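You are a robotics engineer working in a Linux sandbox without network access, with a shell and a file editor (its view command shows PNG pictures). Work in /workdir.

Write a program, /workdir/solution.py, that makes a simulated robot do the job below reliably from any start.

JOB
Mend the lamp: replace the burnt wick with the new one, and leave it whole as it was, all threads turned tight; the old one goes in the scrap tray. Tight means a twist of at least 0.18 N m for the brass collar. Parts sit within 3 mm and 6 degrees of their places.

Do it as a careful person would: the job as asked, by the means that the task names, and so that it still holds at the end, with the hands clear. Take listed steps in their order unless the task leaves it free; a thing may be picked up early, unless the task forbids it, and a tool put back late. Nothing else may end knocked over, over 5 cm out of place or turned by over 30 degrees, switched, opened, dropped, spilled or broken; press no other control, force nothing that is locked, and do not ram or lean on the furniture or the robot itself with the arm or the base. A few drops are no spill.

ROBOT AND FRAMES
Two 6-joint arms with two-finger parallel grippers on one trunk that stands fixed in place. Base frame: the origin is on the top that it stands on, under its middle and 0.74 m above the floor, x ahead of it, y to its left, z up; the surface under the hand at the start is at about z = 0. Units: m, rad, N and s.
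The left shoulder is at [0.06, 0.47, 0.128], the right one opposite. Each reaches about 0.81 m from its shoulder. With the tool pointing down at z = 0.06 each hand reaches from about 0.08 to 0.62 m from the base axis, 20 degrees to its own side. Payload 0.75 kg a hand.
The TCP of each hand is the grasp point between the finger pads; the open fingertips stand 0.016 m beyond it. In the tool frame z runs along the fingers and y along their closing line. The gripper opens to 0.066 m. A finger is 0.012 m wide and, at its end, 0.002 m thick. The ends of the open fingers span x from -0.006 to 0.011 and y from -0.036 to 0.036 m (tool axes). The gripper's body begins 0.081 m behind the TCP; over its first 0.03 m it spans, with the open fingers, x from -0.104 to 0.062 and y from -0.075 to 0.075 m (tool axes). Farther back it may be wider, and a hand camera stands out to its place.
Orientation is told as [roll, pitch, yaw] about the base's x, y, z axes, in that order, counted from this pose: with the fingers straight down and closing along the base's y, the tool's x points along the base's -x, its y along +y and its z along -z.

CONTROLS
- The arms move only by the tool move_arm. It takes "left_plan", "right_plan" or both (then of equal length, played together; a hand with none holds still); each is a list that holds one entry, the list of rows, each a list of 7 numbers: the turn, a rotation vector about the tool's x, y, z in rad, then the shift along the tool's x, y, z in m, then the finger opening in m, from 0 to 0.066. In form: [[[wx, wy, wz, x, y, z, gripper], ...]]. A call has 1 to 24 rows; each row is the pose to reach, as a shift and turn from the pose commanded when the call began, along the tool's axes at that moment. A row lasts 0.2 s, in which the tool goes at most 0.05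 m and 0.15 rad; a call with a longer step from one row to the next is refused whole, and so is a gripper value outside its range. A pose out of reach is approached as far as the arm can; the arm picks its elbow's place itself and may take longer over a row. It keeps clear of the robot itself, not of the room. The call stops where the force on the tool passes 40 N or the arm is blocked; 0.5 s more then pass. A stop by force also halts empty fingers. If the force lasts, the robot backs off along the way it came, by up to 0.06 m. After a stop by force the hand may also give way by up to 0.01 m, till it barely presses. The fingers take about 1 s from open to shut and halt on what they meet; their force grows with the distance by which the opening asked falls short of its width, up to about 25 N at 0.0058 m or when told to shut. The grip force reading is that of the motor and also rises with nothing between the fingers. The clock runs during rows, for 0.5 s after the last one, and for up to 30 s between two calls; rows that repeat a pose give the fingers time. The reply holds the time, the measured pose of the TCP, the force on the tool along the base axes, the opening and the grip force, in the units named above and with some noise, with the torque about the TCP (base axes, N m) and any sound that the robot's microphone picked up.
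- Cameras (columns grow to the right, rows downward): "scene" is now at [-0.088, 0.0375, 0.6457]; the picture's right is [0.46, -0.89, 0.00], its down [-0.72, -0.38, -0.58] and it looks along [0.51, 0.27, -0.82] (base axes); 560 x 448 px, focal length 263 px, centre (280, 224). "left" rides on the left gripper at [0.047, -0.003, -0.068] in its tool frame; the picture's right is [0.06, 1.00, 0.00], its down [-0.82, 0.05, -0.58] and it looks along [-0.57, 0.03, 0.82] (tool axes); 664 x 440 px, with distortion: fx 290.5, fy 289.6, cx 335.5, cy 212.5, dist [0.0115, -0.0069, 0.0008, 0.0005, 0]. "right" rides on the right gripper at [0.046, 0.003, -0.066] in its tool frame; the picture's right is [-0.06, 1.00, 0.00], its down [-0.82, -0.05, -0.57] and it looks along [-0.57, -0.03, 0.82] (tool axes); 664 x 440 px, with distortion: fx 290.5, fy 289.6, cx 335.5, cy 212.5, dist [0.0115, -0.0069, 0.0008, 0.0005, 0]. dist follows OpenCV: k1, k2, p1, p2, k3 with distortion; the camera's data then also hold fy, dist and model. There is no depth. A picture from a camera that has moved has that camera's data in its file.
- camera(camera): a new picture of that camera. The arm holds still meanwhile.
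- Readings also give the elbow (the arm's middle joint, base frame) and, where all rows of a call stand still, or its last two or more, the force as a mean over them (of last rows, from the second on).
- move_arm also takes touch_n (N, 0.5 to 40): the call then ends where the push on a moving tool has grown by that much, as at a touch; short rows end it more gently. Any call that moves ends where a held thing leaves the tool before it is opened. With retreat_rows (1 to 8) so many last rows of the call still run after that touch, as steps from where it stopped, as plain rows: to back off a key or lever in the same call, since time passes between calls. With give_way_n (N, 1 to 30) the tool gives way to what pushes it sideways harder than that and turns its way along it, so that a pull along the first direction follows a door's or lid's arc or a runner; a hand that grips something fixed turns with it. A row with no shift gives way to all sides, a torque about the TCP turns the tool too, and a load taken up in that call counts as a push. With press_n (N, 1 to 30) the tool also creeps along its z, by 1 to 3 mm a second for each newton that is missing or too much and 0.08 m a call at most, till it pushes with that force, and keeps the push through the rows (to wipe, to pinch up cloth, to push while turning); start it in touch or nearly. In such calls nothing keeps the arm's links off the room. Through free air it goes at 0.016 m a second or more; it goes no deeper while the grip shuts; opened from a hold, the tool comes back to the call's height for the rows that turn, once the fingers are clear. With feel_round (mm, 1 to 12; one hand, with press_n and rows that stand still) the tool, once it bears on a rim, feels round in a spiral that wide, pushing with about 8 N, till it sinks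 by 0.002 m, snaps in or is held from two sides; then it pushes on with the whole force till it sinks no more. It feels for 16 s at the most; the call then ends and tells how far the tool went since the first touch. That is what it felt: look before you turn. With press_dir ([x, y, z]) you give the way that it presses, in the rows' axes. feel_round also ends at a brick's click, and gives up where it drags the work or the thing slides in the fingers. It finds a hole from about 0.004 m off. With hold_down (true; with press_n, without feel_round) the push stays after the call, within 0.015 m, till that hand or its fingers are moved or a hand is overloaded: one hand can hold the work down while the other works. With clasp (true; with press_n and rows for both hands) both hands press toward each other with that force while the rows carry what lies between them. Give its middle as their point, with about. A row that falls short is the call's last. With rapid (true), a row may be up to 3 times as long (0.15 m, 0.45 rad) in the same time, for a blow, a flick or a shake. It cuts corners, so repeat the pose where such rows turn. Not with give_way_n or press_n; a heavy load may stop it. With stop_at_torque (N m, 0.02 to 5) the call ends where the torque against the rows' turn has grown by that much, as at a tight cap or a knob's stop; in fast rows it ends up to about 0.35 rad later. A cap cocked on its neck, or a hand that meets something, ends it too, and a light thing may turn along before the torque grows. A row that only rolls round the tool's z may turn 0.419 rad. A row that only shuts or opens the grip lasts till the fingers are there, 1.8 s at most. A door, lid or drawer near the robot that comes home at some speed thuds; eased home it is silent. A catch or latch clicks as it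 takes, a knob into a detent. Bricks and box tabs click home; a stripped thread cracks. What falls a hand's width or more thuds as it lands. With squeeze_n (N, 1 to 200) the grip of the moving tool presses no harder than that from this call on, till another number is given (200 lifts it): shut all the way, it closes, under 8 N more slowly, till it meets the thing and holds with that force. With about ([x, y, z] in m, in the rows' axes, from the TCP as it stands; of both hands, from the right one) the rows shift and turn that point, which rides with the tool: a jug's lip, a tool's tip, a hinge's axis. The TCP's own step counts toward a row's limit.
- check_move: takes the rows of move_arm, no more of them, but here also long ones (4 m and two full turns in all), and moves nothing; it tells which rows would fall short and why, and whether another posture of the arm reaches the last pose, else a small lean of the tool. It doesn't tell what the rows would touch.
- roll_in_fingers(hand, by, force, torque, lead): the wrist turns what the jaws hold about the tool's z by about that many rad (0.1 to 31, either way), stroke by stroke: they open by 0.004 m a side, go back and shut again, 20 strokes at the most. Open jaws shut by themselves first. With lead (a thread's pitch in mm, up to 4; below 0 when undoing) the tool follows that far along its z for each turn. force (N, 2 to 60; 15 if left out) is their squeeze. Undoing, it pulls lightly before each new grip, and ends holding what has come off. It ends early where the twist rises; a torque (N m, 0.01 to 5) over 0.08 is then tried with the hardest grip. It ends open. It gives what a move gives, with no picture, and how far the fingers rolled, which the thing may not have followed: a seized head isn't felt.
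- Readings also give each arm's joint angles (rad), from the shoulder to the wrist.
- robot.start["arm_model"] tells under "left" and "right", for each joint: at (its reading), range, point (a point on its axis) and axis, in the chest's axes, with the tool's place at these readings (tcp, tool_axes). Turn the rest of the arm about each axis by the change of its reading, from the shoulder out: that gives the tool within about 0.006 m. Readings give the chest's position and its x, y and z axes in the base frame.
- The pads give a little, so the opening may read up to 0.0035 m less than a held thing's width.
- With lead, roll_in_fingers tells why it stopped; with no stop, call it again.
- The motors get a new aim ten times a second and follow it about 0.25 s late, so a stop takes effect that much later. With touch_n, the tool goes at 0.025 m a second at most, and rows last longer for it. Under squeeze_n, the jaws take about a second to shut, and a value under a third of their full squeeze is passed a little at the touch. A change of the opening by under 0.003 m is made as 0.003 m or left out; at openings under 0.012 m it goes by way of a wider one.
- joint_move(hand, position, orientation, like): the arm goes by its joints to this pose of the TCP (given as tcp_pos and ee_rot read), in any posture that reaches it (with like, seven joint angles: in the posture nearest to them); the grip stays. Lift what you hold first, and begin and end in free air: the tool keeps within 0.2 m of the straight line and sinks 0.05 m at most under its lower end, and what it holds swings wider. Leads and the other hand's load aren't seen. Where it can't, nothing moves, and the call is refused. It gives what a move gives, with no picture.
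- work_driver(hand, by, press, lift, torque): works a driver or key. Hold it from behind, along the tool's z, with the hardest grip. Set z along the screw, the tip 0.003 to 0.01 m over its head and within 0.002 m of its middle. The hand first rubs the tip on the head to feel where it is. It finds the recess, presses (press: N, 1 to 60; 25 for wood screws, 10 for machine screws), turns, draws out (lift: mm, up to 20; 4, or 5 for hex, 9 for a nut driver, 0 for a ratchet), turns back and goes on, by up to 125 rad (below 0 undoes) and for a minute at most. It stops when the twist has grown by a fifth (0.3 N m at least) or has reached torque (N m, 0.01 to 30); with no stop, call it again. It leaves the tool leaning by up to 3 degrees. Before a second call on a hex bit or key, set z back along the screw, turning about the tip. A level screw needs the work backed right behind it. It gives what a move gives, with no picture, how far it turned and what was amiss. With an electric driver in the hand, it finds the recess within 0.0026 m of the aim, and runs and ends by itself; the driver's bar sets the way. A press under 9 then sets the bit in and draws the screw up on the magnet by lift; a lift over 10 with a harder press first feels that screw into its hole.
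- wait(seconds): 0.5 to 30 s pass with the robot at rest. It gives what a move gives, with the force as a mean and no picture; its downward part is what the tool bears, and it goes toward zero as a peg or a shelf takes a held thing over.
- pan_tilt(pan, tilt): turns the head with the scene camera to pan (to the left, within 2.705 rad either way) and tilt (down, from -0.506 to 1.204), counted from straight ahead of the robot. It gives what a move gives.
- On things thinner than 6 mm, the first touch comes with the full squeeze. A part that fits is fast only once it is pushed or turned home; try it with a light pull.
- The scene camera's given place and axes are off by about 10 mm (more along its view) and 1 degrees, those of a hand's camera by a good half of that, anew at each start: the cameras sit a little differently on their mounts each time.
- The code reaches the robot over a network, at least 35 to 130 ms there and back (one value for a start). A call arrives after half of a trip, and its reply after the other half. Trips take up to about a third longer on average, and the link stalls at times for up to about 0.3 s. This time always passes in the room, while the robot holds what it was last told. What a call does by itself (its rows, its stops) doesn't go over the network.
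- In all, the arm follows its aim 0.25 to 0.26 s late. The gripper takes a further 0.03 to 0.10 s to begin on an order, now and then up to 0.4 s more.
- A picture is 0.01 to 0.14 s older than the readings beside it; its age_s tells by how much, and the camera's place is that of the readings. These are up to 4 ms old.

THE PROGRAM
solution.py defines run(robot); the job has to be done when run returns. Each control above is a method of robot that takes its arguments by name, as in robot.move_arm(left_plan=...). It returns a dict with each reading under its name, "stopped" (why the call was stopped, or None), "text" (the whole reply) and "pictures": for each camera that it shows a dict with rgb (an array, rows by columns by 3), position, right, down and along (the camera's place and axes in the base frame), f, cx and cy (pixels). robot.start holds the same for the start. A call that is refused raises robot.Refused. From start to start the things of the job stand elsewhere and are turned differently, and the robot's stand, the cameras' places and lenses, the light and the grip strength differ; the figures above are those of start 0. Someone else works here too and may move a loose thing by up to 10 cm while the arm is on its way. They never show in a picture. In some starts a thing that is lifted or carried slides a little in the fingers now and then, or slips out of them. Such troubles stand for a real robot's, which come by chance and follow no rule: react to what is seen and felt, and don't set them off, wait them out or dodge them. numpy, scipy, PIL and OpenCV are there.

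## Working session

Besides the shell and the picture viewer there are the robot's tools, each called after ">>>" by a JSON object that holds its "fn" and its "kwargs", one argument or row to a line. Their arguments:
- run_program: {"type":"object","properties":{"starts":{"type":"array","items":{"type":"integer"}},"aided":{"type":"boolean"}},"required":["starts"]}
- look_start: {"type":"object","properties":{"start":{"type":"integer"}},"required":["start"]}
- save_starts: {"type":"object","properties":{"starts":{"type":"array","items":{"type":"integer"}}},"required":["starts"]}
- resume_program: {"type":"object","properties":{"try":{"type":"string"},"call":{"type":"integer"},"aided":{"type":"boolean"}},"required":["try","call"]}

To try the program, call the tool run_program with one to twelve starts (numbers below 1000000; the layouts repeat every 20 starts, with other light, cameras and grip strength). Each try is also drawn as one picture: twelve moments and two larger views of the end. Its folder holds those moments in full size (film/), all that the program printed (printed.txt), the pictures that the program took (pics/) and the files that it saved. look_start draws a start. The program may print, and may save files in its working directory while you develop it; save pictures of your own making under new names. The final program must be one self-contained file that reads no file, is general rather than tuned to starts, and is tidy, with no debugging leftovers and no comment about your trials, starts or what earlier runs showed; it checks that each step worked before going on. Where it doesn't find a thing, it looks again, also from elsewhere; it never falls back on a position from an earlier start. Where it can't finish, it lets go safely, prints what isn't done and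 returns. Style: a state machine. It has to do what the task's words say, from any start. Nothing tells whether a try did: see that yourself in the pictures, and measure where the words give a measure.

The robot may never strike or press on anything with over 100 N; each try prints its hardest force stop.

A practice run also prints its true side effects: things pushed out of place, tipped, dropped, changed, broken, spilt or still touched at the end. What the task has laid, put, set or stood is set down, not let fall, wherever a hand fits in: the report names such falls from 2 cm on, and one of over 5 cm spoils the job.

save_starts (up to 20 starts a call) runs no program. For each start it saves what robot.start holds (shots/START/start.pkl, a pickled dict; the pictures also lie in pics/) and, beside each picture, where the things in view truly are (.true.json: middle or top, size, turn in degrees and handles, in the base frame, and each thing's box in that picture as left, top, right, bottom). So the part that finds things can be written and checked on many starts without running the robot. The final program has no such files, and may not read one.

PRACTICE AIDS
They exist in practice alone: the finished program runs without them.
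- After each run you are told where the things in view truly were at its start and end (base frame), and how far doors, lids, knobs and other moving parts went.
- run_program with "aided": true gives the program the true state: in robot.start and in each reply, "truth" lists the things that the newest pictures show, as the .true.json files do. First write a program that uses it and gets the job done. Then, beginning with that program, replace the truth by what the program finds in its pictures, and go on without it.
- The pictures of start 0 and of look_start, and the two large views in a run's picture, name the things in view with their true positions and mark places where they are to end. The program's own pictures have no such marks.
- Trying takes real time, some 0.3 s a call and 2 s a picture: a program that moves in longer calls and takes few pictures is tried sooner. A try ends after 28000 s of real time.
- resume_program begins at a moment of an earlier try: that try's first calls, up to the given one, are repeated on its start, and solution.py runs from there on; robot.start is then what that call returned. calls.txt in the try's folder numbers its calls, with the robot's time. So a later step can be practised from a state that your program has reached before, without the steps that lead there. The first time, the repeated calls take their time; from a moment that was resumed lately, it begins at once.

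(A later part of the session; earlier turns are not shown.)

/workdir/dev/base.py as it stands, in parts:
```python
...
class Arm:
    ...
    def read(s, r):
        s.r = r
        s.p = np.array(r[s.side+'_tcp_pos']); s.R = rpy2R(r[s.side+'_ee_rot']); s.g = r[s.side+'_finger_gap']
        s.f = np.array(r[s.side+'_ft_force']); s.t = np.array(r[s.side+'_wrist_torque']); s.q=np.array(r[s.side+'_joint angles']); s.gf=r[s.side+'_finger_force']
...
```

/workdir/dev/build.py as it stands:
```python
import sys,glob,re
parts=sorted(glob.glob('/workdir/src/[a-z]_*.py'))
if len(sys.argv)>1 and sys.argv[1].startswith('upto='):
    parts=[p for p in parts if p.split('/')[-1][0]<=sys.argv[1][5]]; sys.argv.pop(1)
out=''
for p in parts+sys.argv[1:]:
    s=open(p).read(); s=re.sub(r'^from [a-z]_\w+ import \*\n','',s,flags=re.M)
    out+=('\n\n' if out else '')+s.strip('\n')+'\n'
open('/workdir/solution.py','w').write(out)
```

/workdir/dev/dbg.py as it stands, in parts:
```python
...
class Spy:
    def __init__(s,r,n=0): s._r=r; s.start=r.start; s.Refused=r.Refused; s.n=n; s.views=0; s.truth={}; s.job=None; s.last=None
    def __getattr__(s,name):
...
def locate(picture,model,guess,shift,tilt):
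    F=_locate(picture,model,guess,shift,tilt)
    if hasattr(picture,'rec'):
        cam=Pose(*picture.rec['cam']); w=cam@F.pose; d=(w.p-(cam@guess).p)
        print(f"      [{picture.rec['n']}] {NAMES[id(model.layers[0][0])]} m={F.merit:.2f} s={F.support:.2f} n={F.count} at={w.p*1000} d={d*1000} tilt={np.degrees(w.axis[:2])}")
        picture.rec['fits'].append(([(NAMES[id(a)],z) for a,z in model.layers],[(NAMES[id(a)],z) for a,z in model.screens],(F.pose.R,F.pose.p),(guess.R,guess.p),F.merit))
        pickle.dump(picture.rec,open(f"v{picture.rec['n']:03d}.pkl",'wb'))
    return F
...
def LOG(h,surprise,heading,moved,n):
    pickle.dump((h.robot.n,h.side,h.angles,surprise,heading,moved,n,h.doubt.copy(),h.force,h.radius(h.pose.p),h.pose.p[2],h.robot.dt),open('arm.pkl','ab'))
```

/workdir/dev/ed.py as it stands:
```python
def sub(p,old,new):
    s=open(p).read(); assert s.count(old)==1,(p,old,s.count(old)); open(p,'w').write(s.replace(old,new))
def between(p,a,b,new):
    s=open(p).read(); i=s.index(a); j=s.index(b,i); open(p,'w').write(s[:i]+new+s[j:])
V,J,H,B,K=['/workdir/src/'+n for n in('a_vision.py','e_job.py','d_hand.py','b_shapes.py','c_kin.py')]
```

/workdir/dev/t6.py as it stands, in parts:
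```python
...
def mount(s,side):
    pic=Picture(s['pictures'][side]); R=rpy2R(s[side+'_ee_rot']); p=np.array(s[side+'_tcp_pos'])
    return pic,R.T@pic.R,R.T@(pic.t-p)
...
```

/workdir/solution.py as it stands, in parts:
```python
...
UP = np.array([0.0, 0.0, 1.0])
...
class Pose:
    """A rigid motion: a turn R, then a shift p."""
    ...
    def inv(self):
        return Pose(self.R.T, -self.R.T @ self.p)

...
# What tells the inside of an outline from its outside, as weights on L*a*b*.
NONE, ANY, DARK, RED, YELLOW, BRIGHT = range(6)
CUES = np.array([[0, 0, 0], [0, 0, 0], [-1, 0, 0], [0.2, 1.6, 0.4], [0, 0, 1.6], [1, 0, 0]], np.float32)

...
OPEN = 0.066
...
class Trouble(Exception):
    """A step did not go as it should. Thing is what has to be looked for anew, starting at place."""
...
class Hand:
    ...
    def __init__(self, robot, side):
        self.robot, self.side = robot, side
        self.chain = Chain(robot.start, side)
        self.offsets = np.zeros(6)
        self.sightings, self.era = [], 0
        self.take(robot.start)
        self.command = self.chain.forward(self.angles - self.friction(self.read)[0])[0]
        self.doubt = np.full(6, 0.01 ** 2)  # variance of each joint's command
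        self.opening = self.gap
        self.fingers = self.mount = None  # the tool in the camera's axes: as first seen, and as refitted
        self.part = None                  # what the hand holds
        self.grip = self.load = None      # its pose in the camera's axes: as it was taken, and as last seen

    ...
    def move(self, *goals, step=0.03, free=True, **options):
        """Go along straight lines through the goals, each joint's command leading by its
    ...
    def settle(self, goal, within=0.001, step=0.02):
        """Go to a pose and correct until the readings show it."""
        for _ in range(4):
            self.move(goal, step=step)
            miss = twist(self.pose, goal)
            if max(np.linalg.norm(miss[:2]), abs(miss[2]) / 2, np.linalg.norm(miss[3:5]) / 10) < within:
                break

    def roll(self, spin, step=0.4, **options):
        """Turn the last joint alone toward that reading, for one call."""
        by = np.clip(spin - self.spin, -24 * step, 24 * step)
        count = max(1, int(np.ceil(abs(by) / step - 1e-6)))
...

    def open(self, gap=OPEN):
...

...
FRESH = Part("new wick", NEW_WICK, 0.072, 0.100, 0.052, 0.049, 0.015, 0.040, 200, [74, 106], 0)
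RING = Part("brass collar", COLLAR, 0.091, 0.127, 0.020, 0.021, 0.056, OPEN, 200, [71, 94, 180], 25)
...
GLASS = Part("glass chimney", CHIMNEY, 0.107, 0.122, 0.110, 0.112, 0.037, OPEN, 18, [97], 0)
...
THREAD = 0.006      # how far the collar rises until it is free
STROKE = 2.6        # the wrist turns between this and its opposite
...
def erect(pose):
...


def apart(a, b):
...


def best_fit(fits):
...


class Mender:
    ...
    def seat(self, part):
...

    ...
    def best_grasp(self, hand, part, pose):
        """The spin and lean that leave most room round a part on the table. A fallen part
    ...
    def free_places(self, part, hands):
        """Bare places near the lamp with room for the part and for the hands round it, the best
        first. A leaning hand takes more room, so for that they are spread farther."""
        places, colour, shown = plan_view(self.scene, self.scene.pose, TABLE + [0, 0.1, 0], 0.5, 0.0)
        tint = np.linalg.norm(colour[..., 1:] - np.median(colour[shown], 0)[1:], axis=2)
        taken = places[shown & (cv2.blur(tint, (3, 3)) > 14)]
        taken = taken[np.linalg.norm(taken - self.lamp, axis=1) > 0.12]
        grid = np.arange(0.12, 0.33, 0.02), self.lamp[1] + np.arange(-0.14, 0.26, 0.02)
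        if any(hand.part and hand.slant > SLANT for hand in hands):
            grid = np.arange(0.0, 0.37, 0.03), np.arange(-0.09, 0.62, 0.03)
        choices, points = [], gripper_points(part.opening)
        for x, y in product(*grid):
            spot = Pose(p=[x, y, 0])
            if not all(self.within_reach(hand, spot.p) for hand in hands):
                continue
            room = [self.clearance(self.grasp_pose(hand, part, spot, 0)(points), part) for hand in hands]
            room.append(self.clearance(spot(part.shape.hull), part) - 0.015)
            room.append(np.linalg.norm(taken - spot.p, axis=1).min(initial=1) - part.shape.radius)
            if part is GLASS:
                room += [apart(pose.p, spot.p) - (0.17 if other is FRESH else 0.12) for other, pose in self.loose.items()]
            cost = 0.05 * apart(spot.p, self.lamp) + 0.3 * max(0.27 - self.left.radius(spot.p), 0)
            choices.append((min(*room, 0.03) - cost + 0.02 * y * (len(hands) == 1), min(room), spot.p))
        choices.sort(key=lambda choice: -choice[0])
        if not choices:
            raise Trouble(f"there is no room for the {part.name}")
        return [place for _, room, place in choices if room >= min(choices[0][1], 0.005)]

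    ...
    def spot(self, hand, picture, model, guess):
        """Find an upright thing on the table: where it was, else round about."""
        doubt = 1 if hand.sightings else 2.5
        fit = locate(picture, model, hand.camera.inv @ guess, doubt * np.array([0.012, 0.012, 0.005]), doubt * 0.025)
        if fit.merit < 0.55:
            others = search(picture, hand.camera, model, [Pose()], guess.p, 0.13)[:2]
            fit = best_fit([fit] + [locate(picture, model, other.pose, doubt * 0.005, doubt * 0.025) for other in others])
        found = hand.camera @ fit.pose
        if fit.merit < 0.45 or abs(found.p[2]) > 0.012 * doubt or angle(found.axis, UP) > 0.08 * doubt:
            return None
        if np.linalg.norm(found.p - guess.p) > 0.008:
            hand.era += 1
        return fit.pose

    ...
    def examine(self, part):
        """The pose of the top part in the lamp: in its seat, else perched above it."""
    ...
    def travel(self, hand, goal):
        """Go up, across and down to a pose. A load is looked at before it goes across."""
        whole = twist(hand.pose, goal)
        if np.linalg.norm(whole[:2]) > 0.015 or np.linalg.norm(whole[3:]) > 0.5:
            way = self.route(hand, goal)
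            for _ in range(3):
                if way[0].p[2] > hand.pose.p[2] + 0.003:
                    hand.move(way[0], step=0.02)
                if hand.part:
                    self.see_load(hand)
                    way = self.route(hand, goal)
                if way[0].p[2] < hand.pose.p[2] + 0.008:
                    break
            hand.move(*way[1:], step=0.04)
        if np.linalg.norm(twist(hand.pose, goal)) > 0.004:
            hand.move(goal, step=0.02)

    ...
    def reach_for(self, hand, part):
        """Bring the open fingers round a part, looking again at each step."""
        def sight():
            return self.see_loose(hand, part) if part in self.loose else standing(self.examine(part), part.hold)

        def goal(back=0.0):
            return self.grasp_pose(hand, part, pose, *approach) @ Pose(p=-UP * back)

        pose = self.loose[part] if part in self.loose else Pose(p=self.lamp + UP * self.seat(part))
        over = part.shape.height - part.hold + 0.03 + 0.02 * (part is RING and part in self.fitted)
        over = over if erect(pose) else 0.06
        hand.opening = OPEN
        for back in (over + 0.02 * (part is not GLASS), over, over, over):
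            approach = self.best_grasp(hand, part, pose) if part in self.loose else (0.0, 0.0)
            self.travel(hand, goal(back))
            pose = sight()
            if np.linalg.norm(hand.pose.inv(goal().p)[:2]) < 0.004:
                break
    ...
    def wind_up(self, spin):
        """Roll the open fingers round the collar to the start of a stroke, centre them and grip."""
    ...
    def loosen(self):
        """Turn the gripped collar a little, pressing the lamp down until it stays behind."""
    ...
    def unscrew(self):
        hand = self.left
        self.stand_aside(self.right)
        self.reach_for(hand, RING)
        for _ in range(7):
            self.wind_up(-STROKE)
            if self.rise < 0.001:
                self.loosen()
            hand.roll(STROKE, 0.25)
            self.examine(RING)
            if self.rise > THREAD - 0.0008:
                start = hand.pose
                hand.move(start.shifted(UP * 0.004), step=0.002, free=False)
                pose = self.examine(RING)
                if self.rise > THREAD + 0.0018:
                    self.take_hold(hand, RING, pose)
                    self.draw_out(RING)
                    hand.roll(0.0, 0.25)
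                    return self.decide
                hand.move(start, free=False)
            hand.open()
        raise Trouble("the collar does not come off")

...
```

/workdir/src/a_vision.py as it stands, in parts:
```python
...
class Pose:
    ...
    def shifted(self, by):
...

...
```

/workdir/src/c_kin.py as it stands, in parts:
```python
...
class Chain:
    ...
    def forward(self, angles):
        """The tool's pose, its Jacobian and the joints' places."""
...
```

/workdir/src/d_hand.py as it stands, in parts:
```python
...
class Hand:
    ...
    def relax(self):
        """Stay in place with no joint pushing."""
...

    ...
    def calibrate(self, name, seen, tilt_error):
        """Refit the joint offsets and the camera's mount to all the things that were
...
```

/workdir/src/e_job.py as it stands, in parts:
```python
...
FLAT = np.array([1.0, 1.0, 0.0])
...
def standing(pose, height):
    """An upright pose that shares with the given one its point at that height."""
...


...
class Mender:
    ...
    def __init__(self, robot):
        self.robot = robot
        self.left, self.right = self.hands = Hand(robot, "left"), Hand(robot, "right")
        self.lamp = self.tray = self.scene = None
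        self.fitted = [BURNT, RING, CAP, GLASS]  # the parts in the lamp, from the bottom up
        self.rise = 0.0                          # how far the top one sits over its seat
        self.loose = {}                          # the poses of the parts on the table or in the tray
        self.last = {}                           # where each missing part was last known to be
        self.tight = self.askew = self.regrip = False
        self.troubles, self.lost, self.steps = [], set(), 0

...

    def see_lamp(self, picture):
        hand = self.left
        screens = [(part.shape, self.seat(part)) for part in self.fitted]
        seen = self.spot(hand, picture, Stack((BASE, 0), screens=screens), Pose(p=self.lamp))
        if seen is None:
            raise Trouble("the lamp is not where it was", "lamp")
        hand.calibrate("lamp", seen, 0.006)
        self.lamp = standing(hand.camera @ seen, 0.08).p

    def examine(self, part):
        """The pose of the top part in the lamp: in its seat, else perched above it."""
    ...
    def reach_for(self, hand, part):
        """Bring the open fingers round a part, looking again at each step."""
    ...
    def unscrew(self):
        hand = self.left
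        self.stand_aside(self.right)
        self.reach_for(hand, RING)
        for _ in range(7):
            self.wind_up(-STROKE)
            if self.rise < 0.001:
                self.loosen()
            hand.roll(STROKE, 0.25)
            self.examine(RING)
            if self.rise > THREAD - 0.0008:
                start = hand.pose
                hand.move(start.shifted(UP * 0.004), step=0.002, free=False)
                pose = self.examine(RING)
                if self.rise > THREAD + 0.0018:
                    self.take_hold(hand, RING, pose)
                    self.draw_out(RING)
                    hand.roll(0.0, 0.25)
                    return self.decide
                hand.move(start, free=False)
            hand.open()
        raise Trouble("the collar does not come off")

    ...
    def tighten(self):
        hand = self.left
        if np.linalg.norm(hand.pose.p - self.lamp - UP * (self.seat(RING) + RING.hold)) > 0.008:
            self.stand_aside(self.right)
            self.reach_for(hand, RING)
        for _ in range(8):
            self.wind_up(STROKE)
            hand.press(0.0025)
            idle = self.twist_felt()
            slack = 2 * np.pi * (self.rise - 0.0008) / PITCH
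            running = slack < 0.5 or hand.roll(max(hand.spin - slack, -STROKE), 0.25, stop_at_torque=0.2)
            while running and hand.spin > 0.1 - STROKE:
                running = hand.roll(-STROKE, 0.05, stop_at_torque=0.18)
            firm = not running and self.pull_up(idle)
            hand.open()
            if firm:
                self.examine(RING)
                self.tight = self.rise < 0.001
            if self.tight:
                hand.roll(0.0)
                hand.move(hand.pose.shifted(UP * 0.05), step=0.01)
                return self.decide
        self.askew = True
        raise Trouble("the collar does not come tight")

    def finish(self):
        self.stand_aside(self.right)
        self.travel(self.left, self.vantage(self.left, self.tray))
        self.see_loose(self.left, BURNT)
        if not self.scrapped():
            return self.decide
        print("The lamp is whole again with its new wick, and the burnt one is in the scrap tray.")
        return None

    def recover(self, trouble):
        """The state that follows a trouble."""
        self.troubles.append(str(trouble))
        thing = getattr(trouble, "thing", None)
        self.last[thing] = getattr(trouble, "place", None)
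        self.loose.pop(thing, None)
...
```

```bash
cd /workdir/dev && cat > /tmp/e.py <<'EOF'
from ed import *
sub(V,"NONE, ANY, DARK, RED, YELLOW, BRIGHT = range(6)","NONE, ANY, DARK, RED, YELLOW = range(5)")
sub(V,"[0, 0, 1.6], [1, 0, 0]], np.float32)","[0, 0, 1.6]], np.float32)")
sub(H,"self.opening = self.gap\n","self.opening = OPEN\n")
sub(J,'''                room += [apart(pose.p, spot.p) - (0.17 if other is FRESH else 0.12) for other, pose in self.loose.items()]
''','''                room += [apart(pose.p, spot.p) - 0.12 - 0.05 * (other is FRESH) for other, pose in self.loose.items()]
''')
sub(J,'''            fit = best_fit([fit] + [locate(picture, model, other.pose, doubt * 0.005, doubt * 0.025) for other in others])
''','''            fit = best_fit([fit] + [locate(picture, model, near.pose, doubt * 0.005, doubt * 0.025) for near in others])
''')
between(J,"        pose = self.loose[part] if part in self.loose else Pose(p=self.lamp + UP * self.seat(part))\n        over =","        for _ in range(3):\n            pose = sight()\n            miss",'''        def aimed():
            return np.linalg.norm(hand.pose.inv(goal().p)[:2]) < 0.004

        pose = self.loose[part] if part in self.loose else Pose(p=self.lamp + UP * self.seat(part))
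        over = part.shape.height - part.hold + 0.03 + 0.02 * (part is RING and part in self.fitted)
        over = over if erect(pose) else 0.06
        for back in (over + 0.02 * (part is not GLASS), over, over, over, over):
            approach = self.best_grasp(hand, part, pose) if part in self.loose else (0.0, 0.0)
            hand.opening = OPEN
            self.travel(hand, goal(back))
            pose = sight()
            if aimed():
                hand.opening = part.opening
                hand.settle(goal(over - 0.008), 0.002)
                pose = sight()
                if aimed():
                    break
        else:
            raise Trouble(f"the hand does not come to rest over the {part.name}")
        hand.move(goal(over - 0.012), goal(), step=0.008)
''')
sub(J,'''        for _ in range(7):
            self.wind_up(-STROKE)
            if self.rise < 0.001:
                self.loosen()
            hand.roll(STROKE, 0.25)
            self.examine(RING)
''','''        for stroke in range(7):
            self.wind_up(-STROKE)
            if self.rise < 0.001:
                self.loosen()
            if stroke or self.rise < THREAD - 0.0008:
                hand.roll(STROKE, 0.25)
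                self.examine(RING)
''')
EOF
PYTHONPATH=. python3 /tmp/e.py && cd .. && sed -i "s/s.job=None; s.last=None/s.job=None; s.last=None; s.changes=''/" dev/dbg.py && python3 - <<'EOF'
s=open('/workdir/dev/build.py').read()
if 'DEV' not in s:
    s=s.replace("    out+=(","    if len(sys.argv)==1: s=re.sub(r'^.*# DEV\\n','',s,flags=re.M)\n    out+=(")
    open('/workdir/dev/build.py','w').write(s)
EOF
python3 dev/build.py && grep -c "LOG" solution.py; python3 -c "
import runpy; runpy.run_path('/workdir/solution.py')"; awk 'length>120' solution.py
```

```text
0
```

>>> {"fn": "run_program", "kwargs": {
  "starts": [21,24,25]
}}

```text
start 21: the program ran to its end; ended at 486 s after 410 calls; force stops 0; side effects: none; picture: runs/028_start21/film.png
truly, at the start (base frame, m): new wick middle [0.178, -0.118, 0.034], turned -92.0 degrees; flame cone middle [0.295, 0.05, 0.124], turned -90.0 degrees; glass chimney middle [0.295, 0.05, 0.174], turned -90.0 degrees; brass collar middle [0.295, 0.05, 0.105], turned -90.0 degrees; burnt wick middle [0.295, 0.05, 0.106], turned -90.0 degrees; lamp scrap top [0.255, 0.36, 0.004], turned -90.0 degrees; oil lamp base middle [0.295, 0.05, 0.05], turned -90.0 degrees; leaflet middle [0.56, 0.157, 0.133], turned -104.0 degrees; scrap tray middle [0.255, 0.36, 0.011], turned -90.0 degrees; wick holder middle [0.235, -0.25, 0.017], turned -90.0 degrees
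truly, at the end (base frame, m): flame cone middle [0.297, 0.05, 0.124], turned -90.0 degrees; glass chimney middle [0.296, 0.05, 0.174], turned -90.0 degrees; brass collar middle [0.296, 0.051, 0.105], turned -11.0 degrees; burnt wick middle [0.255, 0.358, 0.038], turned -58.0 degrees; lamp scrap top [0.255, 0.36, 0.004], turned -90.0 degrees; scrap tray middle [0.255, 0.36, 0.011], turned -90.0 degrees; wick holder middle [0.235, -0.25, 0.017], turned -90.0 degrees; oil lamp base middle [0.296, 0.051, 0.05], turned -89.0 degrees; leaflet middle [0.56, 0.157, 0.133], turned -104.0 degrees
The lamp is whole again with its new wick, and the burnt one is in the scrap tray.

start 24: the program ran to its end; ended at 550 s after 415 calls; force stops 0; side effects: none; picture: runs/028_start24/film.png
truly, at the start (base frame, m): new wick middle [0.049, -0.126, 0.034], turned 144.0 degrees; flame cone middle [0.295, 0.05, 0.124], turned -90.0 degrees; glass chimney middle [0.295, 0.05, 0.174], turned -90.0 degrees; brass collar middle [0.295, 0.05, 0.105], turned -90.0 degrees; burnt wick middle [0.295, 0.05, 0.106], turned -90.0 degrees; lamp scrap top [0.255, 0.36, 0.004], turned -90.0 degrees; oil lamp base middle [0.295, 0.05, 0.05], turned -90.0 degrees; scrap tray middle [0.255, 0.36, 0.011], turned -90.0 degrees; wick holder middle [0.235, -0.25, 0.017], turned -90.0 degrees; leaflet middle [0.583, 0.171, 0.133], turned -88.0 degrees
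truly, at the end (base frame, m): flame cone middle [0.294, 0.053, 0.124], turned -90.0 degrees; glass chimney middle [0.293, 0.053, 0.174], turned -90.0 degrees; brass collar middle [0.294, 0.052, 0.105], turned 0.0 degrees; burnt wick middle [0.244, 0.37, 0.038], turned -59.0 degrees; lamp scrap top [0.255, 0.36, 0.004], turned -90.0 degrees; scrap tray middle [0.255, 0.36, 0.011], turned -90.0 degrees; wick holder middle [0.235, -0.25, 0.017], turned -90.0 degrees; oil lamp base middle [0.294, 0.052, 0.05], turned -94.0 degrees; leaflet middle [0.583, 0.171, 0.133], turned -88.0 degrees
Trouble: the lamp is not where it was
Trouble: the new wick does not stand where it did
The lamp is whole again with its new wick, and the burnt one is in the scrap tray.

start 25: the program ran to its end; ended at 493 s after 415 calls; force stops 0; side effects: none; picture: runs/028_start25/film.png
truly, at the start (base frame, m): new wick middle [0.14, -0.133, 0.034], turned -9.0 degrees; flame cone middle [0.295, 0.1, 0.124], turned -90.0 degrees; glass chimney middle [0.295, 0.1, 0.174], turned -90.0 degrees; brass collar middle [0.295, 0.1, 0.105], turned -90.0 degrees; burnt wick middle [0.295, 0.1, 0.106], turned -90.0 degrees; lamp scrap top [0.255, 0.41, 0.004], turned -90.0 degrees; scrap tray middle [0.255, 0.41, 0.011], turned -90.0 degrees; oil lamp base middle [0.295, 0.1, 0.05], turned -90.0 degrees; leaflet middle [0.517, 0.161, 0.133], turned -98.0 degrees; wick holder middle [0.235, -0.2, 0.017], turned -90.0 degrees
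truly, at the end (base frame, m): flame cone middle [0.291, 0.111, 0.124], turned -90.0 degrees; glass chimney middle [0.292, 0.11, 0.174], turned -94.0 degrees; brass collar middle [0.292, 0.11, 0.105], turned -23.0 degrees; burnt wick middle [0.254, 0.412, 0.038], turned -47.0 degrees; lamp scrap top [0.255, 0.41, 0.004], turned -90.0 degrees; scrap tray middle [0.255, 0.41, 0.011], turned -90.0 degrees; wick holder middle [0.235, -0.2, 0.017], turned -90.0 degrees; oil lamp base middle [0.292, 0.11, 0.05], turned -105.0 degrees; leaflet middle [0.517, 0.161, 0.133], turned -98.0 degrees
The lamp is whole again with its new wick, and the burnt one is in the scrap tray.
```

```bash
cd /workdir && cp solution.py good_028.py && ls runs/028_start24 runs/028_start24/pics | head -40 | tr '\n' ' '; head -30 runs/028_start24/calls.txt | cut -c1-150
```

```text
runs/028_start24: calls.txt film film.png pics printed.txt solution.py  runs/028_start24/pics: 000_left.json 000_left.png 000_right.json 000_right.png 000_scene.json 000_scene.png 004_scene.json 004_scene.png 008_left.json 008_left.png 013_scene.json 013_scene.png 017_left.json 017_left.png 019_left.json 019_left.png 022_left.json 022_left.png 024_left.json 024_left.png 031_left.json 031_left.png 034_left.json 034_left.png 046_left.json 046_left.png 049_left.json 049_left.png 052_left.json 052_left.png 054_left.json 1 3.2 s move_arm
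2 5.4 s move_arm
3 5.5 s camera
4 11.3 s move_arm
5 12.1 s move_arm
6 12.2 s camera
7 15.7 s move_arm
8 19.9 s move_arm
9 20.7 s move_arm
10 20.8 s camera
11 25.7 s move_arm
12 26.5 s move_arm
13 26.6 s camera
14 29.9 s move_arm
15 30.0 s camera
16 31.8 s move_arm
17 31.9 s camera
18 34.8 s move_arm
19 34.8 s camera
20 40.5 s move_arm
21 42.8 s move_arm
22 44.9 s move_arm
23 46.0 s move_arm
24 46.1 s camera
25 48.6 s move_arm
26 50.8 s move_arm
27 50.9 s camera
28 52.5 s move_arm
29 53.3 s move_arm
30 54.0 s move_arm
```

View /workdir/runs/028_start24/film.png

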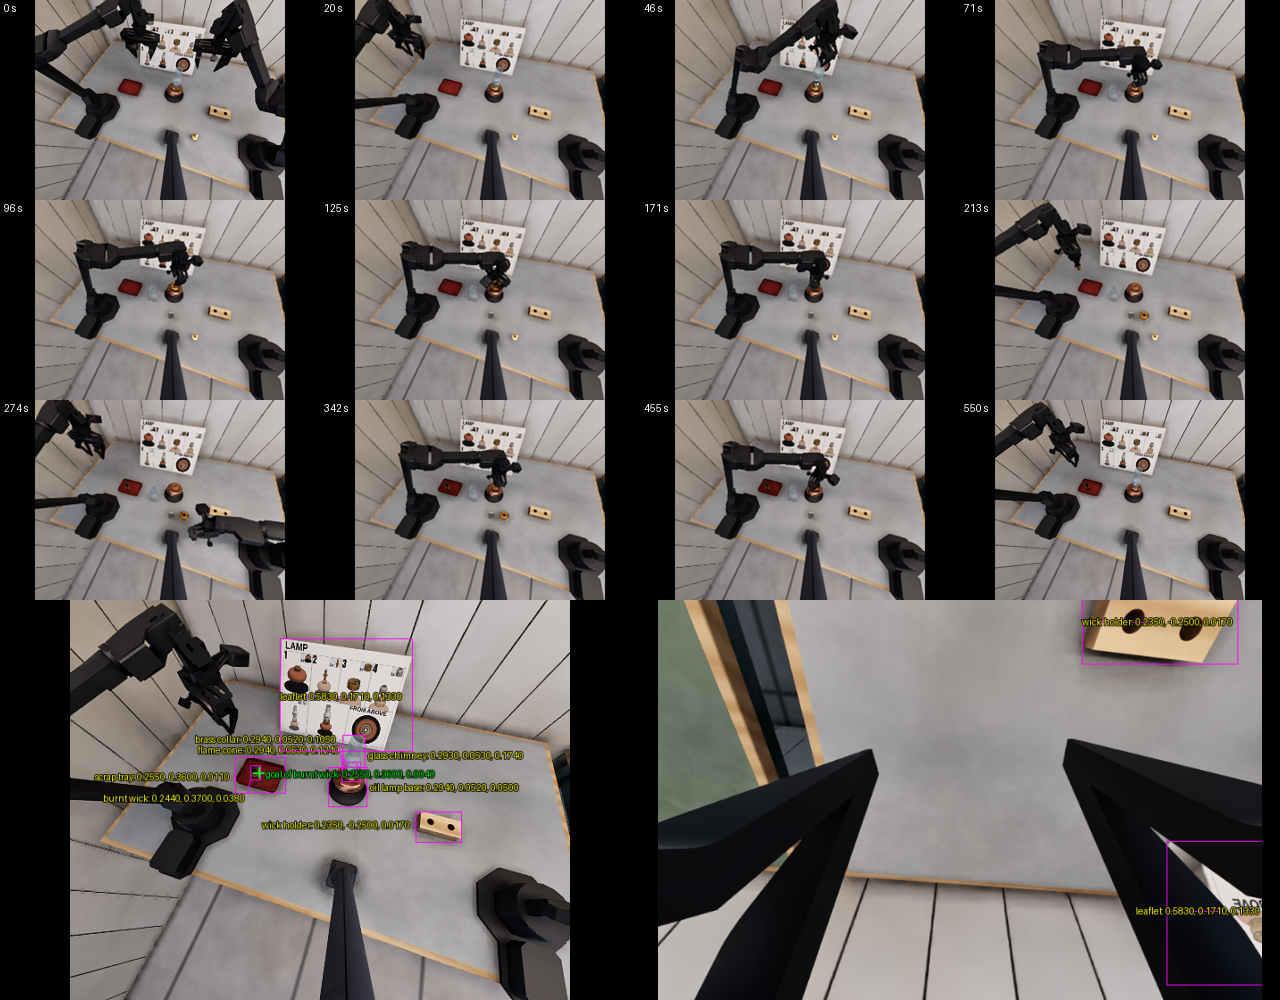

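```bash
cd /workdir && python3 - <<'EOF'
import cv2,numpy as np
a=[cv2.imread(f'runs/028_start24/pics/{n}.png') for n in ('008_left','017_left')]
cv2.imwrite('/tmp/m.png',np.hstack(a))
EOF
cat runs/028_start24/pics/008_left.json | head -c 600
```

```text
{"position": [0.2755, 0.0784, 0.3415], "right": [0.8419, 0.5395, 0.0002], "down": [0.4423, -0.6904, 0.5725], "along": [0.309, -0.482, -0.8199], "f": 290.5, "cx": 335.5, "cy": 212.5, "fy": 289.6, "dist": [0.0115, -0.0069, 0.0008, 0.0005, 0], "model": "radial", "age_s": 0.021}
```

View /tmp/m.png

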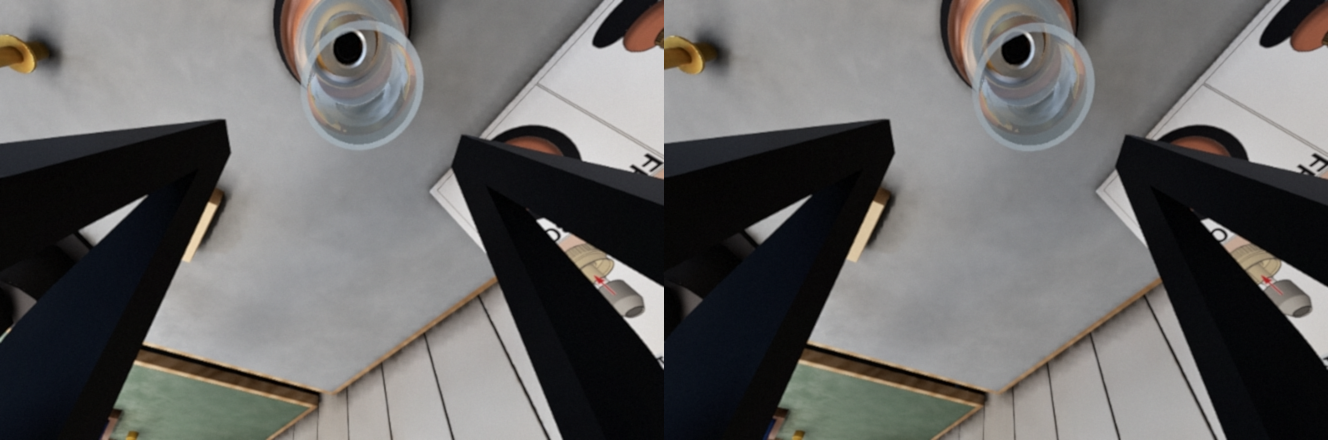

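```bash
cd /workdir/dev && cat > /tmp/e.py <<'EOF'
from ed import *
sub(J,"        self.lamp = self.tray = self.scene = None\n","""        self.lamp = self.tray = self.scene = None
        self.view = self.home = None             # the arm's angles and the lamp in its camera: latest and before turning
""")
sub(J,'''        hand.calibrate("lamp", seen, 0.006)
        self.lamp = standing(hand.camera @ seen, 0.08).p
''','''        hand.calibrate("lamp", seen, 0.006)
        self.view = hand.angles, seen
        self.lamp = self.lamp_in(self.view)
''')
sub(J,'''    def see_lamp(self, picture):''','''    def lamp_in(self, view):
        """The lamp's place in a view, by what is now known of the arm."""
        hand, (angles, seen) = self.left, view
        return standing(hand.chain.forward(angles + hand.offsets)[0] @ hand.mount.inv @ seen, 0.08).p

    def see_lamp(self, picture):''')
sub(J,'''        self.reach_for(hand, RING)
        for stroke in range(7):''','''        self.reach_for(hand, RING)
        self.home = self.home or self.view
        for stroke in range(7):''')
sub(J,'''            if self.tight:
                hand.roll(0.0)
                hand.move(hand.pose.shifted(UP * 0.05), step=0.01)
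                return self.decide
        self.askew = True
        raise Trouble("the collar does not come tight")
''','''            if self.tight:
                return self.put_back
        self.askew = True
        raise Trouble("the collar does not come tight")

    def put_back(self):
        """Slide the lamp, by its collar, back from where the turning has dragged it."""
        hand = self.left
        hand.roll(0.0)
        for _ in range(3):
            self.examine(RING)
            drift = (self.lamp_in(self.home or self.view) - self.lamp) * FLAT
            if not 0.0015 < np.linalg.norm(drift) < 0.03:
                break
            self.wind_up(0.0)
            hand.settle(hand.pose.shifted(drift), step=0.003)
            hand.relax()
            hand.open()
        hand.move(hand.pose.shifted(UP * 0.05), step=0.01)
        return self.decide
''')
EOF
PYTHONPATH=. python3 /tmp/e.py && cd .. && python3 dev/build.py dev/dbg.py
```

```text
(no output)
```

>>> {"fn": "run_program", "kwargs": {
  "starts": [24,25,26,27],
  "aided": true
}}

```text
start 24: the program ran to its end; ended at 560 s after 419 calls; force stops 0; side effects: none; picture: runs/029_start24/film.png
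truly, at the start (base frame, m): new wick middle [0.049, -0.126, 0.034], turned 144.0 degrees; flame cone middle [0.295, 0.05, 0.124], turned -90.0 degrees; glass chimney middle [0.295, 0.05, 0.174], turned -90.0 degrees; brass collar middle [0.295, 0.05, 0.105], turned -90.0 degrees; burnt wick middle [0.295, 0.05, 0.106], turned -90.0 degrees; lamp scrap top [0.255, 0.36, 0.004], turned -90.0 degrees; oil lamp base middle [0.295, 0.05, 0.05], turned -90.0 degrees; scrap tray middle [0.255, 0.36, 0.011], turned -90.0 degrees; wick holder middle [0.235, -0.25, 0.017], turned -90.0 degrees; leaflet middle [0.583, 0.171, 0.133], turned -88.0 degrees
truly, at the end (base frame, m): flame cone middle [0.295, 0.051, 0.124], turned -90.0 degrees; glass chimney middle [0.295, 0.051, 0.174], turned -90.0 degrees; brass collar middle [0.295, 0.05, 0.105], turned -2.0 degrees; burnt wick middle [0.248, 0.368, 0.038], turned -59.0 degrees; lamp scrap top [0.255, 0.36, 0.004], turned -90.0 degrees; scrap tray middle [0.255, 0.36, 0.011], turned -90.0 degrees; wick holder middle [0.235, -0.25, 0.017], turned -90.0 degrees; oil lamp base middle [0.295, 0.05, 0.05], turned -97.0 degrees; leaflet middle [0.583, 0.171, 0.133], turned -88.0 degrees
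TROUBLE 6 the lamp is not where it was
TROUBLE 172 the new wick does not stand where it did
The lamp is whole again with its new wick, and the burnt one is in the scrap tray.

start 25: the program ran to its end; ended at 550 s after 449 calls; force stops 0; side effects: none; picture: runs/029_start25/film.png
truly, at the start (base frame, m): new wick middle [0.14, -0.133, 0.034], turned -9.0 degrees; flame cone middle [0.295, 0.1, 0.124], turned -90.0 degrees; glass chimney middle [0.295, 0.1, 0.174], turned -90.0 degrees; brass collar middle [0.295, 0.1, 0.105], turned -90.0 degrees; burnt wick middle [0.295, 0.1, 0.106], turned -90.0 degrees; lamp scrap top [0.255, 0.41, 0.004], turned -90.0 degrees; scrap tray middle [0.255, 0.41, 0.011], turned -90.0 degrees; oil lamp base middle [0.295, 0.1, 0.05], turned -90.0 degrees; leaflet middle [0.517, 0.161, 0.133], turned -98.0 degrees; wick holder middle [0.235, -0.2, 0.017], turned -90.0 degrees
truly, at the end (base frame, m): flame cone middle [0.296, 0.101, 0.124], turned -95.0 degrees; glass chimney middle [0.296, 0.099, 0.174], turned -96.0 degrees; brass collar middle [0.296, 0.1, 0.105], turned 1.0 degrees; burnt wick middle [0.253, 0.412, 0.038], turned -49.0 degrees; lamp scrap top [0.255, 0.41, 0.004], turned -90.0 degrees; scrap tray middle [0.255, 0.41, 0.011], turned -90.0 degrees; wick holder middle [0.235, -0.2, 0.017], turned -90.0 degrees; oil lamp base middle [0.296, 0.1, 0.05], turned -95.0 degrees; leaflet middle [0.517, 0.161, 0.133], turned -98.0 degrees
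TROUBLE 17 the glass chimney slipped out of the fingers
TROUBLE 379 the glass chimney slipped out of the fingers
The lamp is whole again with its new wick, and the burnt one is in the scrap tray.

start 26: the program ran to its end; ended at 491 s after 411 calls; force stops 0; side effects: none; picture: runs/029_start26/film.png
truly, at the start (base frame, m): new wick middle [0.108, -0.109, 0.034], turned 54.0 degrees; flame cone middle [0.295, 0.05, 0.124], turned -90.0 degrees; glass chimney middle [0.295, 0.05, 0.174], turned -90.0 degrees; brass collar middle [0.295, 0.05, 0.105], turned -90.0 degrees; burnt wick middle [0.295, 0.05, 0.106], turned -90.0 degrees; lamp scrap top [0.255, 0.36, 0.004], turned -90.0 degrees; leaflet middle [0.492, 0.179, 0.133], turned -87.0 degrees; oil lamp base middle [0.295, 0.05, 0.05], turned -90.0 degrees; scrap tray middle [0.255, 0.36, 0.011], turned -90.0 degrees; wick holder middle [0.235, -0.25, 0.017], turned -90.0 degrees
truly, at the end (base frame, m): flame cone middle [0.296, 0.05, 0.124], turned -75.0 degrees; glass chimney middle [0.296, 0.05, 0.174], turned -90.0 degrees; brass collar middle [0.296, 0.05, 0.105], turned -11.0 degrees; burnt wick middle [0.254, 0.363, 0.038], turned -57.0 degrees; lamp scrap top [0.255, 0.36, 0.004], turned -90.0 degrees; scrap tray middle [0.255, 0.36, 0.011], turned -90.0 degrees; wick holder middle [0.235, -0.25, 0.017], turned -90.0 degrees; leaflet middle [0.492, 0.179, 0.133], turned -87.0 degrees; oil lamp base middle [0.296, 0.05, 0.05], turned -91.0 degrees
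The lamp is whole again with its new wick, and the burnt one is in the scrap tray.

start 27: the program ran to its end; ended at 471 s after 380 calls; force stops 0; side effects: none; picture: runs/029_start27/film.png
truly, at the start (base frame, m): new wick middle [0.263, 0.016, 0.034], turned -14.0 degrees; flame cone middle [0.295, 0.15, 0.124], turned -90.0 degrees; glass chimney middle [0.295, 0.15, 0.174], turned -90.0 degrees; brass collar middle [0.295, 0.15, 0.105], turned -90.0 degrees; burnt wick middle [0.295, 0.15, 0.106], turned -90.0 degrees; lamp scrap top [0.255, 0.46, 0.004], turned -90.0 degrees; scrap tray middle [0.255, 0.46, 0.011], turned -90.0 degrees; oil lamp base middle [0.295, 0.15, 0.05], turned -90.0 degrees; wick holder middle [0.235, -0.15, 0.017], turned -90.0 degrees
truly, at the end (base frame, m): flame cone middle [0.295, 0.151, 0.124], turned -91.0 degrees; glass chimney middle [0.294, 0.151, 0.174], turned -91.0 degrees; brass collar middle [0.296, 0.15, 0.105], turned -1.0 degrees; burnt wick middle [0.251, 0.46, 0.038], turned -39.0 degrees; lamp scrap top [0.255, 0.46, 0.004], turned -90.0 degrees; scrap tray middle [0.255, 0.46, 0.011], turned -90.0 degrees; oil lamp base middle [0.296, 0.15, 0.05], turned -90.0 degrees; wick holder middle [0.235, -0.15, 0.017], turned -90.0 degrees
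The lamp is whole again with its new wick, and the burnt one is in the scrap tray.
```

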